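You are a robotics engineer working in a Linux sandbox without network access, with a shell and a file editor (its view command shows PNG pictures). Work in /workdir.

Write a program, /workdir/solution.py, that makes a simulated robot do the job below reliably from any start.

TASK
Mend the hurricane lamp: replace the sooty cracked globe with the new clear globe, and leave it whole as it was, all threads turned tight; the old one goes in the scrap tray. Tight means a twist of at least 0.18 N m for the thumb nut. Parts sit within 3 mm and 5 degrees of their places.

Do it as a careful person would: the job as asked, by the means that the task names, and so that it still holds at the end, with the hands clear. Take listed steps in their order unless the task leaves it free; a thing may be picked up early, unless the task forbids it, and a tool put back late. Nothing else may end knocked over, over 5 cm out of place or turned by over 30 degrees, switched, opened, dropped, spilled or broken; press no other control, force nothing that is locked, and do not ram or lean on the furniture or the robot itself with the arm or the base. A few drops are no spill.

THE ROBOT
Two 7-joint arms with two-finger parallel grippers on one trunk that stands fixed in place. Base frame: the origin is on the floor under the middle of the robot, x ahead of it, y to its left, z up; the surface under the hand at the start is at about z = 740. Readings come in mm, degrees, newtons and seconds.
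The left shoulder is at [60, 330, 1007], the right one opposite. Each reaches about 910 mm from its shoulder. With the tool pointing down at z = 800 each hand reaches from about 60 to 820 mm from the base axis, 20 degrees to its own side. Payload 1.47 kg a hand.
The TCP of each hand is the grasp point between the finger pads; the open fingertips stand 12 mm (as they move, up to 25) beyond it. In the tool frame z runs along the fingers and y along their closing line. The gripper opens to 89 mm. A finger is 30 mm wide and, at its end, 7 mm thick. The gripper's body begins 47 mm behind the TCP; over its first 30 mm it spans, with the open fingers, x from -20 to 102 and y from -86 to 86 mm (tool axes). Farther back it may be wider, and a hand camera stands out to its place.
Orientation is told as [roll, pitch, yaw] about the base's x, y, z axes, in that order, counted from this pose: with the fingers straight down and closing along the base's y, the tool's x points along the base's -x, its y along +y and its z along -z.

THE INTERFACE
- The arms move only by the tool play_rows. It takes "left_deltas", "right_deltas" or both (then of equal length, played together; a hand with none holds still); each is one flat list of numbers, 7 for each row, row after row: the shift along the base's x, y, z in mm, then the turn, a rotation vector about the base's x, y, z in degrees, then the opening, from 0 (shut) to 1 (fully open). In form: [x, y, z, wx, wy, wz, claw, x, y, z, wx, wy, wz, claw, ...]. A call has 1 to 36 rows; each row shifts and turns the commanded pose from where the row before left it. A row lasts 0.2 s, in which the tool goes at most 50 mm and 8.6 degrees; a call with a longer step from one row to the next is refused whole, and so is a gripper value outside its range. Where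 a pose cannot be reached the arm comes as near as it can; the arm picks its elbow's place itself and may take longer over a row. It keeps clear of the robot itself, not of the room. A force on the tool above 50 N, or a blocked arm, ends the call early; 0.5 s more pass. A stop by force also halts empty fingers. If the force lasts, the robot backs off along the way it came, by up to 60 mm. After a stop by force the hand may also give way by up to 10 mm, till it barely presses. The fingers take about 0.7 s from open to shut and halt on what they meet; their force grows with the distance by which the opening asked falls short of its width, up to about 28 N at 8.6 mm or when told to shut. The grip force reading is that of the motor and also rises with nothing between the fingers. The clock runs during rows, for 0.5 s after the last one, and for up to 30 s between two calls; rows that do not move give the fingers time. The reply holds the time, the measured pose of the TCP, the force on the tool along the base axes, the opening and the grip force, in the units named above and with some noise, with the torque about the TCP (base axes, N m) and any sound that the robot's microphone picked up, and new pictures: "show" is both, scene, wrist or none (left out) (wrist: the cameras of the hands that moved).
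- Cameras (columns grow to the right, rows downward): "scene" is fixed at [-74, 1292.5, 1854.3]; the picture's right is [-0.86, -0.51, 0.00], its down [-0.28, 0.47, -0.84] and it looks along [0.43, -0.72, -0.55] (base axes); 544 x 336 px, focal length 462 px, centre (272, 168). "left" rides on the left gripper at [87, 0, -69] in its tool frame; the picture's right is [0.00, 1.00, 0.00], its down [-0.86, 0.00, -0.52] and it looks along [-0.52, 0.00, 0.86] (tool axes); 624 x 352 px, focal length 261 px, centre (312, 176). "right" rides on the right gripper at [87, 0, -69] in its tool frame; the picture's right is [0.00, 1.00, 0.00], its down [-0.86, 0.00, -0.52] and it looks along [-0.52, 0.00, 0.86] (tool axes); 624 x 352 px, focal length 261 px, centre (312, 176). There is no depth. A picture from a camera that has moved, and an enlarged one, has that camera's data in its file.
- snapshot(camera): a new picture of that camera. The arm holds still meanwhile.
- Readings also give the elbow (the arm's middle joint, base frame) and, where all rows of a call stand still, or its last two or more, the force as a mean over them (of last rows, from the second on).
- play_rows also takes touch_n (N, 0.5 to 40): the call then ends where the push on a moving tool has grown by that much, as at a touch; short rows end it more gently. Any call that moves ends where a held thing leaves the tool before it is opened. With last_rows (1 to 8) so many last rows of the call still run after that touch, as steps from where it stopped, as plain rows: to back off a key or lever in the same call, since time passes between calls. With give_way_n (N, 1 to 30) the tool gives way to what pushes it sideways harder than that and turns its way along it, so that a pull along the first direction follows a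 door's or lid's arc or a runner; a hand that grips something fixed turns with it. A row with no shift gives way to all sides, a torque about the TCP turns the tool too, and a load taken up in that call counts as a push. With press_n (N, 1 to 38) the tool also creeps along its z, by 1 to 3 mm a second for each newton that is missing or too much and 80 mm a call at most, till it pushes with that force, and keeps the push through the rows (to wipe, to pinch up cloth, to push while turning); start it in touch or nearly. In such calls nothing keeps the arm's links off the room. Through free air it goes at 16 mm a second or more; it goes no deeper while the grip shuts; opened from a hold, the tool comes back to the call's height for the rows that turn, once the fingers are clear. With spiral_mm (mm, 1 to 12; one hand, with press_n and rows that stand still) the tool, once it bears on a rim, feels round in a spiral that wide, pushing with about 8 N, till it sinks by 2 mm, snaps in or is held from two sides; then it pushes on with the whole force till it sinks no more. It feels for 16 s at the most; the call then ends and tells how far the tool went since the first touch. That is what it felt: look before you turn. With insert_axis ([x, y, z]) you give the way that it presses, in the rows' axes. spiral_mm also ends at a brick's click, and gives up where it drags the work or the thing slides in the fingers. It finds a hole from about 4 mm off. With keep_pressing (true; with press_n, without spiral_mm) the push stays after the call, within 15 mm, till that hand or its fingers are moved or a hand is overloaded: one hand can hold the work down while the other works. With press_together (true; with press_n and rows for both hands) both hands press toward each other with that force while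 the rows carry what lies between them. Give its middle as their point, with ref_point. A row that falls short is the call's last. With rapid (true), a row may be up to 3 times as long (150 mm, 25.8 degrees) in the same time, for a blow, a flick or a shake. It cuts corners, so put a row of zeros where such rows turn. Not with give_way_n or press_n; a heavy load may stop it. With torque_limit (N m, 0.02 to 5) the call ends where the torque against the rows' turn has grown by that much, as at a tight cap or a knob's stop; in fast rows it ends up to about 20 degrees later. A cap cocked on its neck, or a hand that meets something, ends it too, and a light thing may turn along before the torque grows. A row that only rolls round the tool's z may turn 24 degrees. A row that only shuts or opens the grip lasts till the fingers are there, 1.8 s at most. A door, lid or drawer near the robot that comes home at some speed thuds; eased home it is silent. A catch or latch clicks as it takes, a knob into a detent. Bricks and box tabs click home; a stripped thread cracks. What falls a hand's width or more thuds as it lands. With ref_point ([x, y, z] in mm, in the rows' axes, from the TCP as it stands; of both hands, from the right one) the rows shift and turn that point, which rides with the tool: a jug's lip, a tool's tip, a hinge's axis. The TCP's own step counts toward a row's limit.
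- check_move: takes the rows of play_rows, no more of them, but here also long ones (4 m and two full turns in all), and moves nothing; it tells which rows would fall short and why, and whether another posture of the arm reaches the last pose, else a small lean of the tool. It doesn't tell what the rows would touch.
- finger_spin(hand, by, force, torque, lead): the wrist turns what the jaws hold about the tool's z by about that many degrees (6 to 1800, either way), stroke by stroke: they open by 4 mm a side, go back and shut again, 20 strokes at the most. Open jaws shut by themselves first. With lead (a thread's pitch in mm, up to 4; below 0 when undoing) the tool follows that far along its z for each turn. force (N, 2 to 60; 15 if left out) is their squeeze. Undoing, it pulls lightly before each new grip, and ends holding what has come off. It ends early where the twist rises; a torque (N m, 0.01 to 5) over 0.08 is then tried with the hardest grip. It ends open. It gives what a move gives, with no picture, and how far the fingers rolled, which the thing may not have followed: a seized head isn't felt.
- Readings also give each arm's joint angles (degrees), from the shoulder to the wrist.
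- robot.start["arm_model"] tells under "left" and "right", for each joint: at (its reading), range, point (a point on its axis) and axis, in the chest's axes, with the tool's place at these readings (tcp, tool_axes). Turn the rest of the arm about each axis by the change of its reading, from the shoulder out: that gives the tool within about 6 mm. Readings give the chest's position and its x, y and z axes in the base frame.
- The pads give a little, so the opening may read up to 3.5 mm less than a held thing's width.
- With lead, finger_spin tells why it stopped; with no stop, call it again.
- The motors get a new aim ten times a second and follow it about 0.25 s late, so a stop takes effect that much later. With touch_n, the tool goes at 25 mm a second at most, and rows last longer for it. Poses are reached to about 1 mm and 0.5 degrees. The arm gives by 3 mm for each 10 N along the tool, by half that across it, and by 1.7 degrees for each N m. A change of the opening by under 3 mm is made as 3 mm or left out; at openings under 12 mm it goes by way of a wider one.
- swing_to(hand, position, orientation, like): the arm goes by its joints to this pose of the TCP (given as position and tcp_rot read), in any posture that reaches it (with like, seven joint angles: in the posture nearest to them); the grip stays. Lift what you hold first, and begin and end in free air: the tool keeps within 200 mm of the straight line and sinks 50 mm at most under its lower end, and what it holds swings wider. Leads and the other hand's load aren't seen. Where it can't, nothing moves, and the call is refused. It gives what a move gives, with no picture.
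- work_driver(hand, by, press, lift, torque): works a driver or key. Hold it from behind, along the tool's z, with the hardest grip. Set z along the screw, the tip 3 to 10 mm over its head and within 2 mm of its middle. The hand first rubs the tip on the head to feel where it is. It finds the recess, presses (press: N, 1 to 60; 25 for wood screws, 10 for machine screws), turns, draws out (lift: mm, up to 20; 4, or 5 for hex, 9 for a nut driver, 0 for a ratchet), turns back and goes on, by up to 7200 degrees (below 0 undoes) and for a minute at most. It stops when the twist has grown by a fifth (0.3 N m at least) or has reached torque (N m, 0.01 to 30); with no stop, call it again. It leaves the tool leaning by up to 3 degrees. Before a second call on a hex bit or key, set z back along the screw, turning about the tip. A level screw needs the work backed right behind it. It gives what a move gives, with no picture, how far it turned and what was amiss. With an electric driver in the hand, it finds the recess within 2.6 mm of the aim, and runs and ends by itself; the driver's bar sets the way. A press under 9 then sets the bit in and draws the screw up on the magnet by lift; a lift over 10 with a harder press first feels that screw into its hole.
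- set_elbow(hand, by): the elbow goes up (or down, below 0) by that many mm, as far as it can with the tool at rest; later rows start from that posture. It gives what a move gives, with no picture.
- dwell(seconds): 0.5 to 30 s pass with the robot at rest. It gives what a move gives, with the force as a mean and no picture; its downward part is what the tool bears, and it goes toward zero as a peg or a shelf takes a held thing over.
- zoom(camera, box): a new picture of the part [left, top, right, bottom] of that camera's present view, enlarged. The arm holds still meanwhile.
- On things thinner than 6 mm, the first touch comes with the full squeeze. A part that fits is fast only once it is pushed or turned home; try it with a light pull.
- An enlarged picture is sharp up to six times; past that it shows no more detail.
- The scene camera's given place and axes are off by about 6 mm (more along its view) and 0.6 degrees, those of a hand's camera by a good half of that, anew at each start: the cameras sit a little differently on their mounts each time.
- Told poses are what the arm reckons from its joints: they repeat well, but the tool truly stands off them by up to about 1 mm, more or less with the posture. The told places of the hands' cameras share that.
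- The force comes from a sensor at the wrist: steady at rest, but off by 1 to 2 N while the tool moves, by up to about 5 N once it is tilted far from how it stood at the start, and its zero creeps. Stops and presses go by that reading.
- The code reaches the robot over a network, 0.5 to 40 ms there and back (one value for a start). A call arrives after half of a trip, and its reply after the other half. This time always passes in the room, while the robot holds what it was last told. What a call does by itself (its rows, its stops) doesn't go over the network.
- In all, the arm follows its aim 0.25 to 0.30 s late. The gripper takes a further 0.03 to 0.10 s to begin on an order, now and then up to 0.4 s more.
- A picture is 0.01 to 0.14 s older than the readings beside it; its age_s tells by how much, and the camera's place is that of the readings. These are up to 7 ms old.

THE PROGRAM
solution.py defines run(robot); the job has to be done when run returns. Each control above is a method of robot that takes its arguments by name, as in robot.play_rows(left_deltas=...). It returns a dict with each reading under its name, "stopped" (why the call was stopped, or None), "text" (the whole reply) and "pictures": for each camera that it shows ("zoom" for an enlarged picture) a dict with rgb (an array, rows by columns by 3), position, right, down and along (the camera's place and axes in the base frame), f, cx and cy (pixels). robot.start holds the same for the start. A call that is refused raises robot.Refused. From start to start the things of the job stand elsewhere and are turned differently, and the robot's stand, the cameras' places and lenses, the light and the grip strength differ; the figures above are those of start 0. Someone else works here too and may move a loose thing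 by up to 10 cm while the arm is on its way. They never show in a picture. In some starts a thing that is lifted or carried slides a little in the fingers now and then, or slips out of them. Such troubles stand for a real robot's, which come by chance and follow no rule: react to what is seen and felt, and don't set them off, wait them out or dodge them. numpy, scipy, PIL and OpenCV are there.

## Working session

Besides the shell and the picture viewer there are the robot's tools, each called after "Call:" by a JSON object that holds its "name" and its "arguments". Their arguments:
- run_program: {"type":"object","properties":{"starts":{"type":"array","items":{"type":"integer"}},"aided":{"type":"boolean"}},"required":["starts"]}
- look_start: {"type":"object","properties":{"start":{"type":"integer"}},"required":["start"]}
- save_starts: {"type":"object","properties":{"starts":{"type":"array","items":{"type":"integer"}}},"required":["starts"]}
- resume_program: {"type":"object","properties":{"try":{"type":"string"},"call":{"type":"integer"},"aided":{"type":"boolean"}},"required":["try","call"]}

Start 0 reads:
time_s: 0.0
left_position: [363.9, 286.9, 1124.3]
left_tcp_rot: [-0.1, -0.1, 0.2]
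left_contact_force: [0.0, 0.0, 0.0]
left_wrist_torque: [0.0, 0.0, 0.0]
left_finger_gap: 88.8
left_grasp_force: 0.0
left_joint angles: [70.9, -46.0, -36.5, 118.4, -25.8, 100.2, -141.0]
left_elbow: [30.0, 511.8, 1241.0]
right_position: [390.4, -33.2, 1090.6]
right_tcp_rot: [0.0, 0.0, -0.1]
right_contact_force: [0.0, 0.0, 0.0]
right_wrist_torque: [0.0, 0.0, 0.0]
right_finger_gap: 88.8
right_grasp_force: 0.1
right_joint angles: [38.3, -6.6, 3.3, 103.9, 0.4, 82.7, -138.3]
right_elbow: [72.9, -316.0, 1304.0]
chest position: [-0.1, -0.0, 1007.0]
chest axes: [[1.0, 0.0, 0.0], [0.0, 1.0, 0.0], [0.0, 0.0, 1.0]]
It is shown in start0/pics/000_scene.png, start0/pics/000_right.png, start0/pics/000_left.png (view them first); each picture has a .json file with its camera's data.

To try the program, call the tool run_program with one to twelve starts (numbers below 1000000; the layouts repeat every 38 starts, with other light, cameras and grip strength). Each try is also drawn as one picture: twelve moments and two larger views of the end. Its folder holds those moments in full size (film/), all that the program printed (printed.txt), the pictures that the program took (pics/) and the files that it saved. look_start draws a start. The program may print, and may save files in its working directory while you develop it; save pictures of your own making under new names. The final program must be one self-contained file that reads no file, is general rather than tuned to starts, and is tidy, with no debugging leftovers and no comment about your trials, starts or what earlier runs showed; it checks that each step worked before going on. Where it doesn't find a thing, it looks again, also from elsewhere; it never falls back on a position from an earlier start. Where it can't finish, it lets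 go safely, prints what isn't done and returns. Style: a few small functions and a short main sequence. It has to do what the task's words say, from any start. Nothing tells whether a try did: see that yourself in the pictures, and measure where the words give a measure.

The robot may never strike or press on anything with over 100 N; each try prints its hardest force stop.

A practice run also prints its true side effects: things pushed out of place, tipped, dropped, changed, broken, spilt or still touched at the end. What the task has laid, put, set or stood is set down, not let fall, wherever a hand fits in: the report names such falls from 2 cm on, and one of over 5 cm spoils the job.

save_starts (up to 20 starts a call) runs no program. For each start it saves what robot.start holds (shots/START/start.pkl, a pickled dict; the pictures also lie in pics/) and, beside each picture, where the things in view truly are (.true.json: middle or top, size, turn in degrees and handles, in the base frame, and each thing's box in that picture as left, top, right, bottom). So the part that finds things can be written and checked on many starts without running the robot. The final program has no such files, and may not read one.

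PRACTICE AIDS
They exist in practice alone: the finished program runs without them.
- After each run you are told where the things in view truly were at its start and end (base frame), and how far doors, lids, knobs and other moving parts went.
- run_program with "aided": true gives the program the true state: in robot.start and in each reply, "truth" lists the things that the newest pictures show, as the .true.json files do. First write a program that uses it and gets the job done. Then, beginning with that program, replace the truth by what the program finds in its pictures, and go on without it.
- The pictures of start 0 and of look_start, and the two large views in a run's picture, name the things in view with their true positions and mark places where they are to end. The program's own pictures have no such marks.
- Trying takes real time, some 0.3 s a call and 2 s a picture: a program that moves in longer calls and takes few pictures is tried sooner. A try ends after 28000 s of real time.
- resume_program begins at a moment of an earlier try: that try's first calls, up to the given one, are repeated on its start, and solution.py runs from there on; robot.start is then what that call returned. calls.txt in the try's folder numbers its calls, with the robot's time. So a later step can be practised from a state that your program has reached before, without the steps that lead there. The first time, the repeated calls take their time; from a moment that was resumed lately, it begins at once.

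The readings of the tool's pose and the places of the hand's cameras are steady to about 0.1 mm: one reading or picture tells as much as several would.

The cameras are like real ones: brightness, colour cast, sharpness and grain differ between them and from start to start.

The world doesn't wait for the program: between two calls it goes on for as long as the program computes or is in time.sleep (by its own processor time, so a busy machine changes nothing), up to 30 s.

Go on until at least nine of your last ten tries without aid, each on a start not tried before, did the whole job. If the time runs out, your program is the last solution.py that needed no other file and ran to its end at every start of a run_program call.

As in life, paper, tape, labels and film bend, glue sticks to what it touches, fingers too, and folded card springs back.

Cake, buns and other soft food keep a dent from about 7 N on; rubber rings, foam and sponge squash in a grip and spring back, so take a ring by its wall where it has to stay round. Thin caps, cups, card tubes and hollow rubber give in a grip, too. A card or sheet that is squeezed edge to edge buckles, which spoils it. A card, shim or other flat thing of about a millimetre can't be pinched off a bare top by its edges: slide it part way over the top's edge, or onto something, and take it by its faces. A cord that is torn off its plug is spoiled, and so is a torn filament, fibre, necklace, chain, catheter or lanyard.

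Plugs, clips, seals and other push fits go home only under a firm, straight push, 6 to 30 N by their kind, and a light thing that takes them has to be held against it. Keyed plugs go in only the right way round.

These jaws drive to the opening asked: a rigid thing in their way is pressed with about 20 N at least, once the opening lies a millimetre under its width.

```bash
cd /workdir; ls -laR . | head -50; for f in start0/pics/*.json; do echo $f; cat $f; echo; done; nproc; python3 -V
```

```text
.:
total 16
drwxr-xr-x  4 agent agent 4096 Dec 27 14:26 .
drwxr-xr-x 22 root  root  4096 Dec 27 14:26 ..
drwxr-xr-x  2 agent agent 4096 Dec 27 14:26 pics
drwxr-xr-x  3 agent agent 4096 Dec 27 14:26 start0

./pics:
total 8
drwxr-xr-x 2 agent agent 4096 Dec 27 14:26 .
drwxr-xr-x 4 agent agent 4096 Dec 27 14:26 ..

./start0:
total 12
drwxr-xr-x 3 agent agent 4096 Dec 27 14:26 .
drwxr-xr-x 4 agent agent 4096 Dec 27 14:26 ..
drwxr-xr-x 2 agent agent 4096 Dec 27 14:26 pics

./start0/pics:
total 944
drwxr-xr-x 2 agent agent   4096 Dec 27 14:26 .
drwxr-xr-x 3 agent agent   4096 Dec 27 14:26 ..
-rw-r--r-- 1 agent agent    194 Jan  1  1970 000_left.json
-rw-r--r-- 1 agent agent 307812 Jan  1  1970 000_left.png
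-rw-r--r-- 1 agent agent    195 Jan  1  1970 000_right.json
-rw-r--r-- 1 agent agent 289463 Jan  1  1970 000_right.png
-rw-r--r-- 1 agent agent    198 Jan  1  1970 000_scene.json
-rw-r--r-- 1 agent agent 341787 Jan  1  1970 000_scene.png
start0/pics/000_left.json
{"position": [277.6, 287.4, 1193.3], "right": [-0.0029, 1.0, -0.0005], "down": [0.8549, 0.0028, 0.5188], "along": [0.5188, 0.0011, -0.8549], "f": 261.2, "cx": 312.0, "cy": 176.0, "age_s": 0.041}
start0/pics/000_right.json
{"position": [305.3, -33.5, 1159.8], "right": [0.0012, 1.0, -0.0003], "down": [0.8561, -0.0009, 0.5168], "along": [0.5168, -0.0009, -0.8561], "f": 261.2, "cx": 312.0, "cy": 176.0, "age_s": 0.045}
start0/pics/000_scene.json
{"position": [-74.0, 1292.5, 1854.3], "right": [-0.8594, -0.5114, 0.0], "down": [-0.2805, 0.4713, -0.8362], "along": [0.4276, -0.7186, -0.5485], "f": 461.6, "cx": 272.0, "cy": 168.0, "age_s": 0.082}
2
Python 3.13.15
```

View /workdir/start0/pics/000_scene.png

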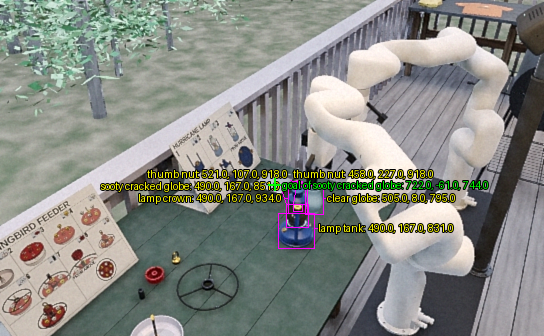

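View /workdir/start0/pics/000_right.png

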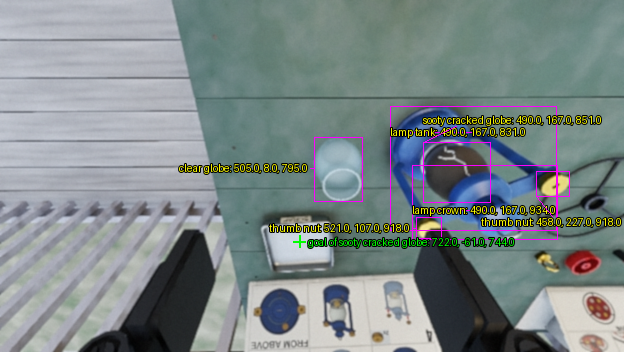

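View /workdir/start0/pics/000_left.png

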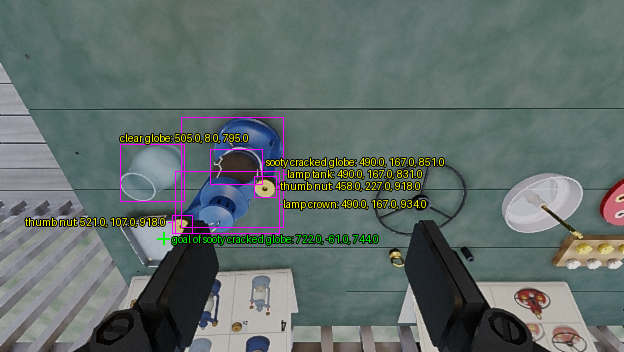

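Call:
{"name": "save_starts", "arguments": {"starts": [0,1,2,3,4,5,6,7,8,9,10,11,12,13,14,15,16,17,18,19]}}

```text
shots/0: start.pkl, pics/000_scene.true.json, pics/000_right.true.json, pics/000_left.true.json
shots/1: start.pkl, pics/000_scene.true.json, pics/000_right.true.json, pics/000_left.true.json
shots/2: start.pkl, pics/000_scene.true.json, pics/000_right.true.json, pics/000_left.true.json
shots/3: start.pkl, pics/000_scene.true.json, pics/000_right.true.json, pics/000_left.true.json
shots/4: start.pkl, pics/000_scene.true.json, pics/000_right.true.json, pics/000_left.true.json
shots/5: start.pkl, pics/000_scene.true.json, pics/000_right.true.json, pics/000_left.true.json
shots/6: start.pkl, pics/000_scene.true.json, pics/000_right.true.json, pics/000_left.true.json
shots/7: start.pkl, pics/000_scene.true.json, pics/000_right.true.json, pics/000_left.true.json
shots/8: start.pkl, pics/000_scene.true.json, pics/000_right.true.json, pics/000_left.true.json
shots/9: start.pkl, pics/000_scene.true.json, pics/000_right.true.json, pics/000_left.true.json
shots/10: start.pkl, pics/000_scene.true.json, pics/000_right.true.json, pics/000_left.true.json
shots/11: start.pkl, pics/000_scene.true.json, pics/000_right.true.json, pics/000_left.true.json
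shots/12: start.pkl, pics/000_scene.true.json, pics/000_right.true.json, pics/000_left.true.json
shots/13: start.pkl, pics/000_scene.true.json, pics/000_right.true.json, pics/000_left.true.json
shots/14: start.pkl, pics/000_scene.true.json, pics/000_right.true.json, pics/000_left.true.json
shots/15: start.pkl, pics/000_scene.true.json, pics/000_right.true.json, pics/000_left.true.json
shots/16: start.pkl, pics/000_scene.true.json, pics/000_right.true.json, pics/000_left.true.json
shots/17: start.pkl, pics/000_scene.true.json, pics/000_right.true.json, pics/000_left.true.json
shots/18: start.pkl, pics/000_scene.true.json, pics/000_right.true.json, pics/000_left.true.json
shots/19: start.pkl, pics/000_scene.true.json, pics/000_right.true.json, pics/000_left.true.json
```

Call:
{"name": "look_start", "arguments": {"start": 1}}

```text
time_s: 0.0
left_position: [386.8, 407.9, 1126.8]
left_tcp_rot: [-0.1, 0.0, 0.0]
left_contact_force: [0.0, 0.0, 0.0]
left_wrist_torque: [0.0, 0.0, 0.0]
left_finger_gap: 88.7
left_grasp_force: 0.0
left_joint angles: [-65.0, -34.6, 34.4, 114.7, 18.8, 94.7, 146.0]
left_elbow: [31.9, 198.8, 1273.1]
right_position: [319.4, -20.6, 1144.4]
right_tcp_rot: [0.0, 0.1, 0.0]
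right_contact_force: [0.0, 0.0, 0.0]
right_wrist_torque: [0.0, 0.0, 0.0]
right_finger_gap: 88.7
right_grasp_force: 0.1
right_joint angles: [92.8, -16.0, -35.0, 100.8, -9.0, 92.4, -121.6]
right_elbow: [92.1, -368.0, 1301.0]
chest position: [-0.2, -0.1, 1007.1]
chest axes: [[1.0, 0.0, 0.0], [0.0, 1.0, 0.0], [0.0, 0.0, 1.0]]
pictures: runs/002_start1/pics/000_scene.png, runs/002_start1/pics/000_right.png, runs/002_start1/pics/000_left.png
```

```bash
cd /workdir; ls -R shots/0; cat shots/0/pics/000_left.true.json; echo; cat shots/0/pics/000_scene.true.json; python3 -c "
import pickle
d=pickle.load(open('shots/0/start.pkl','rb'))
for k,v in d.items():
    if k!='pictures': print(k,':',v)
print({k:{a:(b.shape if hasattr(b,'shape') else b) for a,b in v.items()} for k,v in d['pictures'].items()})
"
```

```text
shots/0:
pics
start.pkl

shots/0/pics:
000_left.json
000_left.png
000_left.true.json
000_right.json
000_right.png
000_right.true.json
000_scene.json
000_scene.png
000_scene.true.json
{"time_s": 0.0, "things": [{"name": "lamp tank", "centre": [490.0, 167.0, 831.0], "size": [154.0, 128.0, 182.0], "yaw": -62.0, "tilt": 0, "foot_top_z": [740.0, 922.0], "box": [181, 117, 283, 227]}, {"name": "clear globe", "centre": [505.0, 8.0, 795.0], "size": [77.0, 77.0, 110.0], "yaw": -102.0, "tilt": 0, "foot_top_z": [740.0, 850.0], "box": [120, 144, 184, 201]}, {"name": "lamp crown", "centre": [490.0, 167.0, 934.0], "size": [160.0, 67.0, 72.0], "yaw": -62.0, "tilt": 0, "foot_top_z": [898.0, 970.0], "box": [175, 171, 279, 233]}, {"name": "thumb nut", "centre": [458.0, 227.0, 918.0], "size": [26.0, 26.0, 14.0], "yaw": -62.0, "tilt": 0, "foot_top_z": [911.0, 925.0], "box": [254, 176, 276, 197]}, {"name": "thumb nut", "centre": [521.0, 107.0, 918.0], "size": [26.0, 26.0, 14.0], "yaw": -62.0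, "tilt": 0, "foot_top_z": [911.0, 925.0], "box": [172, 215, 192, 233]}, {"name": "sooty cracked globe", "centre": [490.0, 167.0, 851.0], "size": [77.0, 77.0, 110.0], "yaw": -62.0, "tilt": 0, "foot_top_z": [796.0, 906.0], "box": [210, 149, 262, 184]}, {"name": "scrap tray", "top": [722.0, -61.0, 744.0], "size": [134.0, 134.0], "yaw": -85.0}]}
{"time_s": 0.0, "things": [{"name": "lamp tank", "centre": [490.0, 167.0, 831.0], "size": [154.0, 128.0, 182.0], "yaw": -62.0, "tilt": 0, "foot_top_z": [740.0, 922.0], "box": [278, 213, 314, 248]}, {"name": "clear globe", "centre": [505.0, 8.0, 795.0], "size": [77.0, 77.0, 110.0], "yaw": -102.0, "tilt": 0, "foot_top_z": [740.0, 850.0], "box": [305, 185, 323, 214]}, {"name": "lamp crown", "centre": [490.0, 167.0, 934.0], "size": [160.0, 67.0, 72.0], "yaw": -62.0, "tilt": 0, "foot_top_z": [898.0, 970.0], "box": [288, 183, 307, 213]}, {"name": "thumb nut", "centre": [458.0, 227.0, 918.0], "size": [26.0, 26.0, 14.0], "yaw": -62.0, "tilt": 0, "foot_top_z": [911.0, 925.0], "box": [293, 204, 302, 211]}, {"name": "thumb nut", "centre": [521.0, 107.0, 918.0], "size": [26.0, 26.0, 14.0], "yaw": -62.0, "tilt": 0, "foot_top_z": [911.0, 925.0], "box": [294, 181, 302, 186]}, {"name": "sooty cracked globe", "centre": [490.0, 167.0, 851.0], "size": [77.0, 77.0, 110.0], "yaw": -62.0, "tilt": 0, "foot_top_z": [796.0, 906.0], "box": [286, 204, 308, 227]}, {"name": "scrap tray", "top": [722.0, -61.0, 744.0], "size": [134.0, 134.0], "yaw": -85.0}]}stopped : None
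text : time_s: 0.0
left_position: [363.9, 286.9, 1124.3]
left_tcp_rot: [-0.1, -0.1, 0.2]
left_contact_force: [0.0, 0.0, 0.0]
left_wrist_torque: [0.0, 0.0, 0.0]
left_finger_gap: 88.8
left_grasp_force: 0.0
left_joint angles: [70.9, -46.0, -36.5, 118.4, -25.8, 100.2, -141.0]
left_elbow: [30.0, 511.8, 1241.0]
right_position: [390.4, -33.2, 1090.6]
right_tcp_rot: [0.0, 0.0, -0.1]
right_contact_force: [0.0, 0.0, 0.0]
right_wrist_torque: [0.0, 0.0, 0.0]
right_finger_gap: 88.8
right_grasp_force: 0.1
right_joint angles: [38.3, -6.6, 3.3, 103.9, 0.4, 82.7, -138.3]
right_elbow: [72.9, -316.0, 1304.0]
chest position: [-0.1, -0.0, 1007.0]
chest axes: [[1.0, 0.0, 0.0], [0.0, 1.0, 0.0], [0.0, 0.0, 1.0]]
time_s : 0.0
left_position : [363.9, 286.9, 1124.3]
left_tcp_rot : [-0.1, -0.1, 0.2]
left_contact_force : [0.0, 0.0, 0.0]
left_wrist_torque : [0.0, 0.0, 0.0]
left_finger_gap : 88.8
left_grasp_force : 0.0
left_joint angles : [70.9, -46.0, -36.5, 118.4, -25.8, 100.2, -141.0]
left_elbow : [30.0, 511.8, 1241.0]
right_position : [390.4, -33.2, 1090.6]
right_tcp_rot : [0.0, 0.0, -0.1]
right_contact_force : [0.0, 0.0, 0.0]
right_wrist_torque : [0.0, 0.0, 0.0]
right_finger_gap : 88.8
right_grasp_force : 0.1
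right_joint angles : [38.3, -6.6, 3.3, 103.9, 0.4, 82.7, -138.3]
right_elbow : [72.9, -316.0, 1304.0]
chest position : [-0.1, -0.0, 1007.0]
chest axes : [[1.0, 0.0, 0.0], [0.0, 1.0, 0.0], [0.0, 0.0, 1.0]]
arm_model : {'left': {'at': [70.94, -46.03, -36.49, 118.36, -25.82, 100.2, -141.05], 'range': [[-175.0, 175.0], [-116.0, 118.0], [-175.0, 175.0], [-3.0, 181.0], [-175.0, 175.0], [-95.0, 178.0], [-175.0, 175.0]], 'point': [[60.0, 330.0, 0.0], [60.0, 330.0, 0.0], [-8.9, 529.3, 203.4], [30.2, 511.8, 233.8], [304.2, 334.8, 363.9], [304.2, 334.8, 363.9], [363.6, 287.0, 267.0]], 'axis': [[0.0, 0.0, -1.0], [0.9452, 0.3266, 0.0], [0.235, -0.6802, -0.6943], [0.625, 0.6528, -0.428], [-0.7667, 0.6165, -0.1793], [0.6266, 0.7794, 0.0006], [-0.0021, 0.001, 1.0]], 'slides': [False, False, False, False, False, False, False], 'tcp': [363.9, 286.9, 117.2], 'tool_axes': [[-1.0, -0.0027, -0.0021], [-0.0027, 1.0, -0.001], [0.0021, -0.001, -1.0]]}, 'right': {'at': [38.32, -6.59, 3.34, 103.87, 0.38, 82.72, -138.33], 'range': [[-175.0, 175.0], [-116.0, 118.0], [-175.0, 175.0], [-3.0, 181.0], [-175.0, 175.0], [-95.0, 178.0], [-175.0, 175.0]], 'point': [[60.0, -330.0, 0.0], [60.0, -330.0, 0.0], [33.6, -350.8, 291.1], [72.6, -316.2, 297.1], [333.6, -83.7, 330.5], [333.6, -83.7, 330.5], [390.5, -33.3, 233.5]], 'axis': [[0.0, 0.0, 1.0], [-0.6201, 0.7845, 0.0], [-0.09, -0.0712, 0.9934], [-0.6645, 0.7473, -0.0067], [0.7418, 0.6585, -0.1269], [-0.6639, 0.7478, -0.0001], [-0.0001, -0.0002, -1.0]], 'slides': [False, False, False, False, False, False, False], 'tcp': [390.5, -33.3, 83.7], 'tool_axes': [[-1.0, 0.0013, 0.0001], [0.0013, 1.0, -0.0002], [-0.0001, -0.0002, -1.0]]}}
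{'scene': {'position': (3,), 'right': (3,), 'down': (3,), 'along': (3,), 'f': 461.6, 'cx': 272.0, 'cy': 168.0, 'age_s': 0.082, 'rgb': (336, 544, 3)}, 'right': {'position': (3,), 'right': (3,), 'down': (3,), 'along': (3,), 'f': 261.2, 'cx': 312.0, 'cy': 176.0, 'age_s': 0.045, 'rgb': (352, 624, 3)}, 'left': {'position': (3,), 'right': (3,), 'down': (3,), 'along': (3,), 'f': 261.2, 'cx': 312.0, 'cy': 176.0, 'age_s': 0.041, 'rgb': (352, 624, 3)}}
```

Call:
{"name": "save_starts", "arguments": {"starts": [20,21,22,23,24,25,26,27,28,29,30,31,32,33,34,35,36,37]}}

```text
shots/20: start.pkl, pics/000_scene.true.json, pics/000_right.true.json, pics/000_left.true.json
shots/21: start.pkl, pics/000_scene.true.json, pics/000_right.true.json, pics/000_left.true.json
shots/22: start.pkl, pics/000_scene.true.json, pics/000_right.true.json, pics/000_left.true.json
shots/23: start.pkl, pics/000_scene.true.json, pics/000_right.true.json, pics/000_left.true.json
shots/24: start.pkl, pics/000_scene.true.json, pics/000_right.true.json, pics/000_left.true.json
shots/25: start.pkl, pics/000_scene.true.json, pics/000_right.true.json, pics/000_left.true.json
shots/26: start.pkl, pics/000_scene.true.json, pics/000_right.true.json, pics/000_left.true.json
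shots/27: start.pkl, pics/000_scene.true.json, pics/000_right.true.json, pics/000_left.true.json
shots/28: start.pkl, pics/000_scene.true.json, pics/000_right.true.json, pics/000_left.true.json
shots/29: start.pkl, pics/000_scene.true.json, pics/000_right.true.json, pics/000_left.true.json
shots/30: start.pkl, pics/000_scene.true.json, pics/000_right.true.json, pics/000_left.true.json
shots/31: start.pkl, pics/000_scene.true.json, pics/000_right.true.json, pics/000_left.true.json
shots/32: start.pkl, pics/000_scene.true.json, pics/000_right.true.json, pics/000_left.true.json
shots/33: start.pkl, pics/000_scene.true.json, pics/000_right.true.json, pics/000_left.true.json
shots/34: start.pkl, pics/000_scene.true.json, pics/000_right.true.json, pics/000_left.true.json
shots/35: start.pkl, pics/000_scene.true.json, pics/000_right.true.json, pics/000_left.true.json
shots/36: start.pkl, pics/000_scene.true.json, pics/000_right.true.json, pics/000_left.true.json
shots/37: start.pkl, pics/000_scene.true.json, pics/000_right.true.json, pics/000_left.true.json
```

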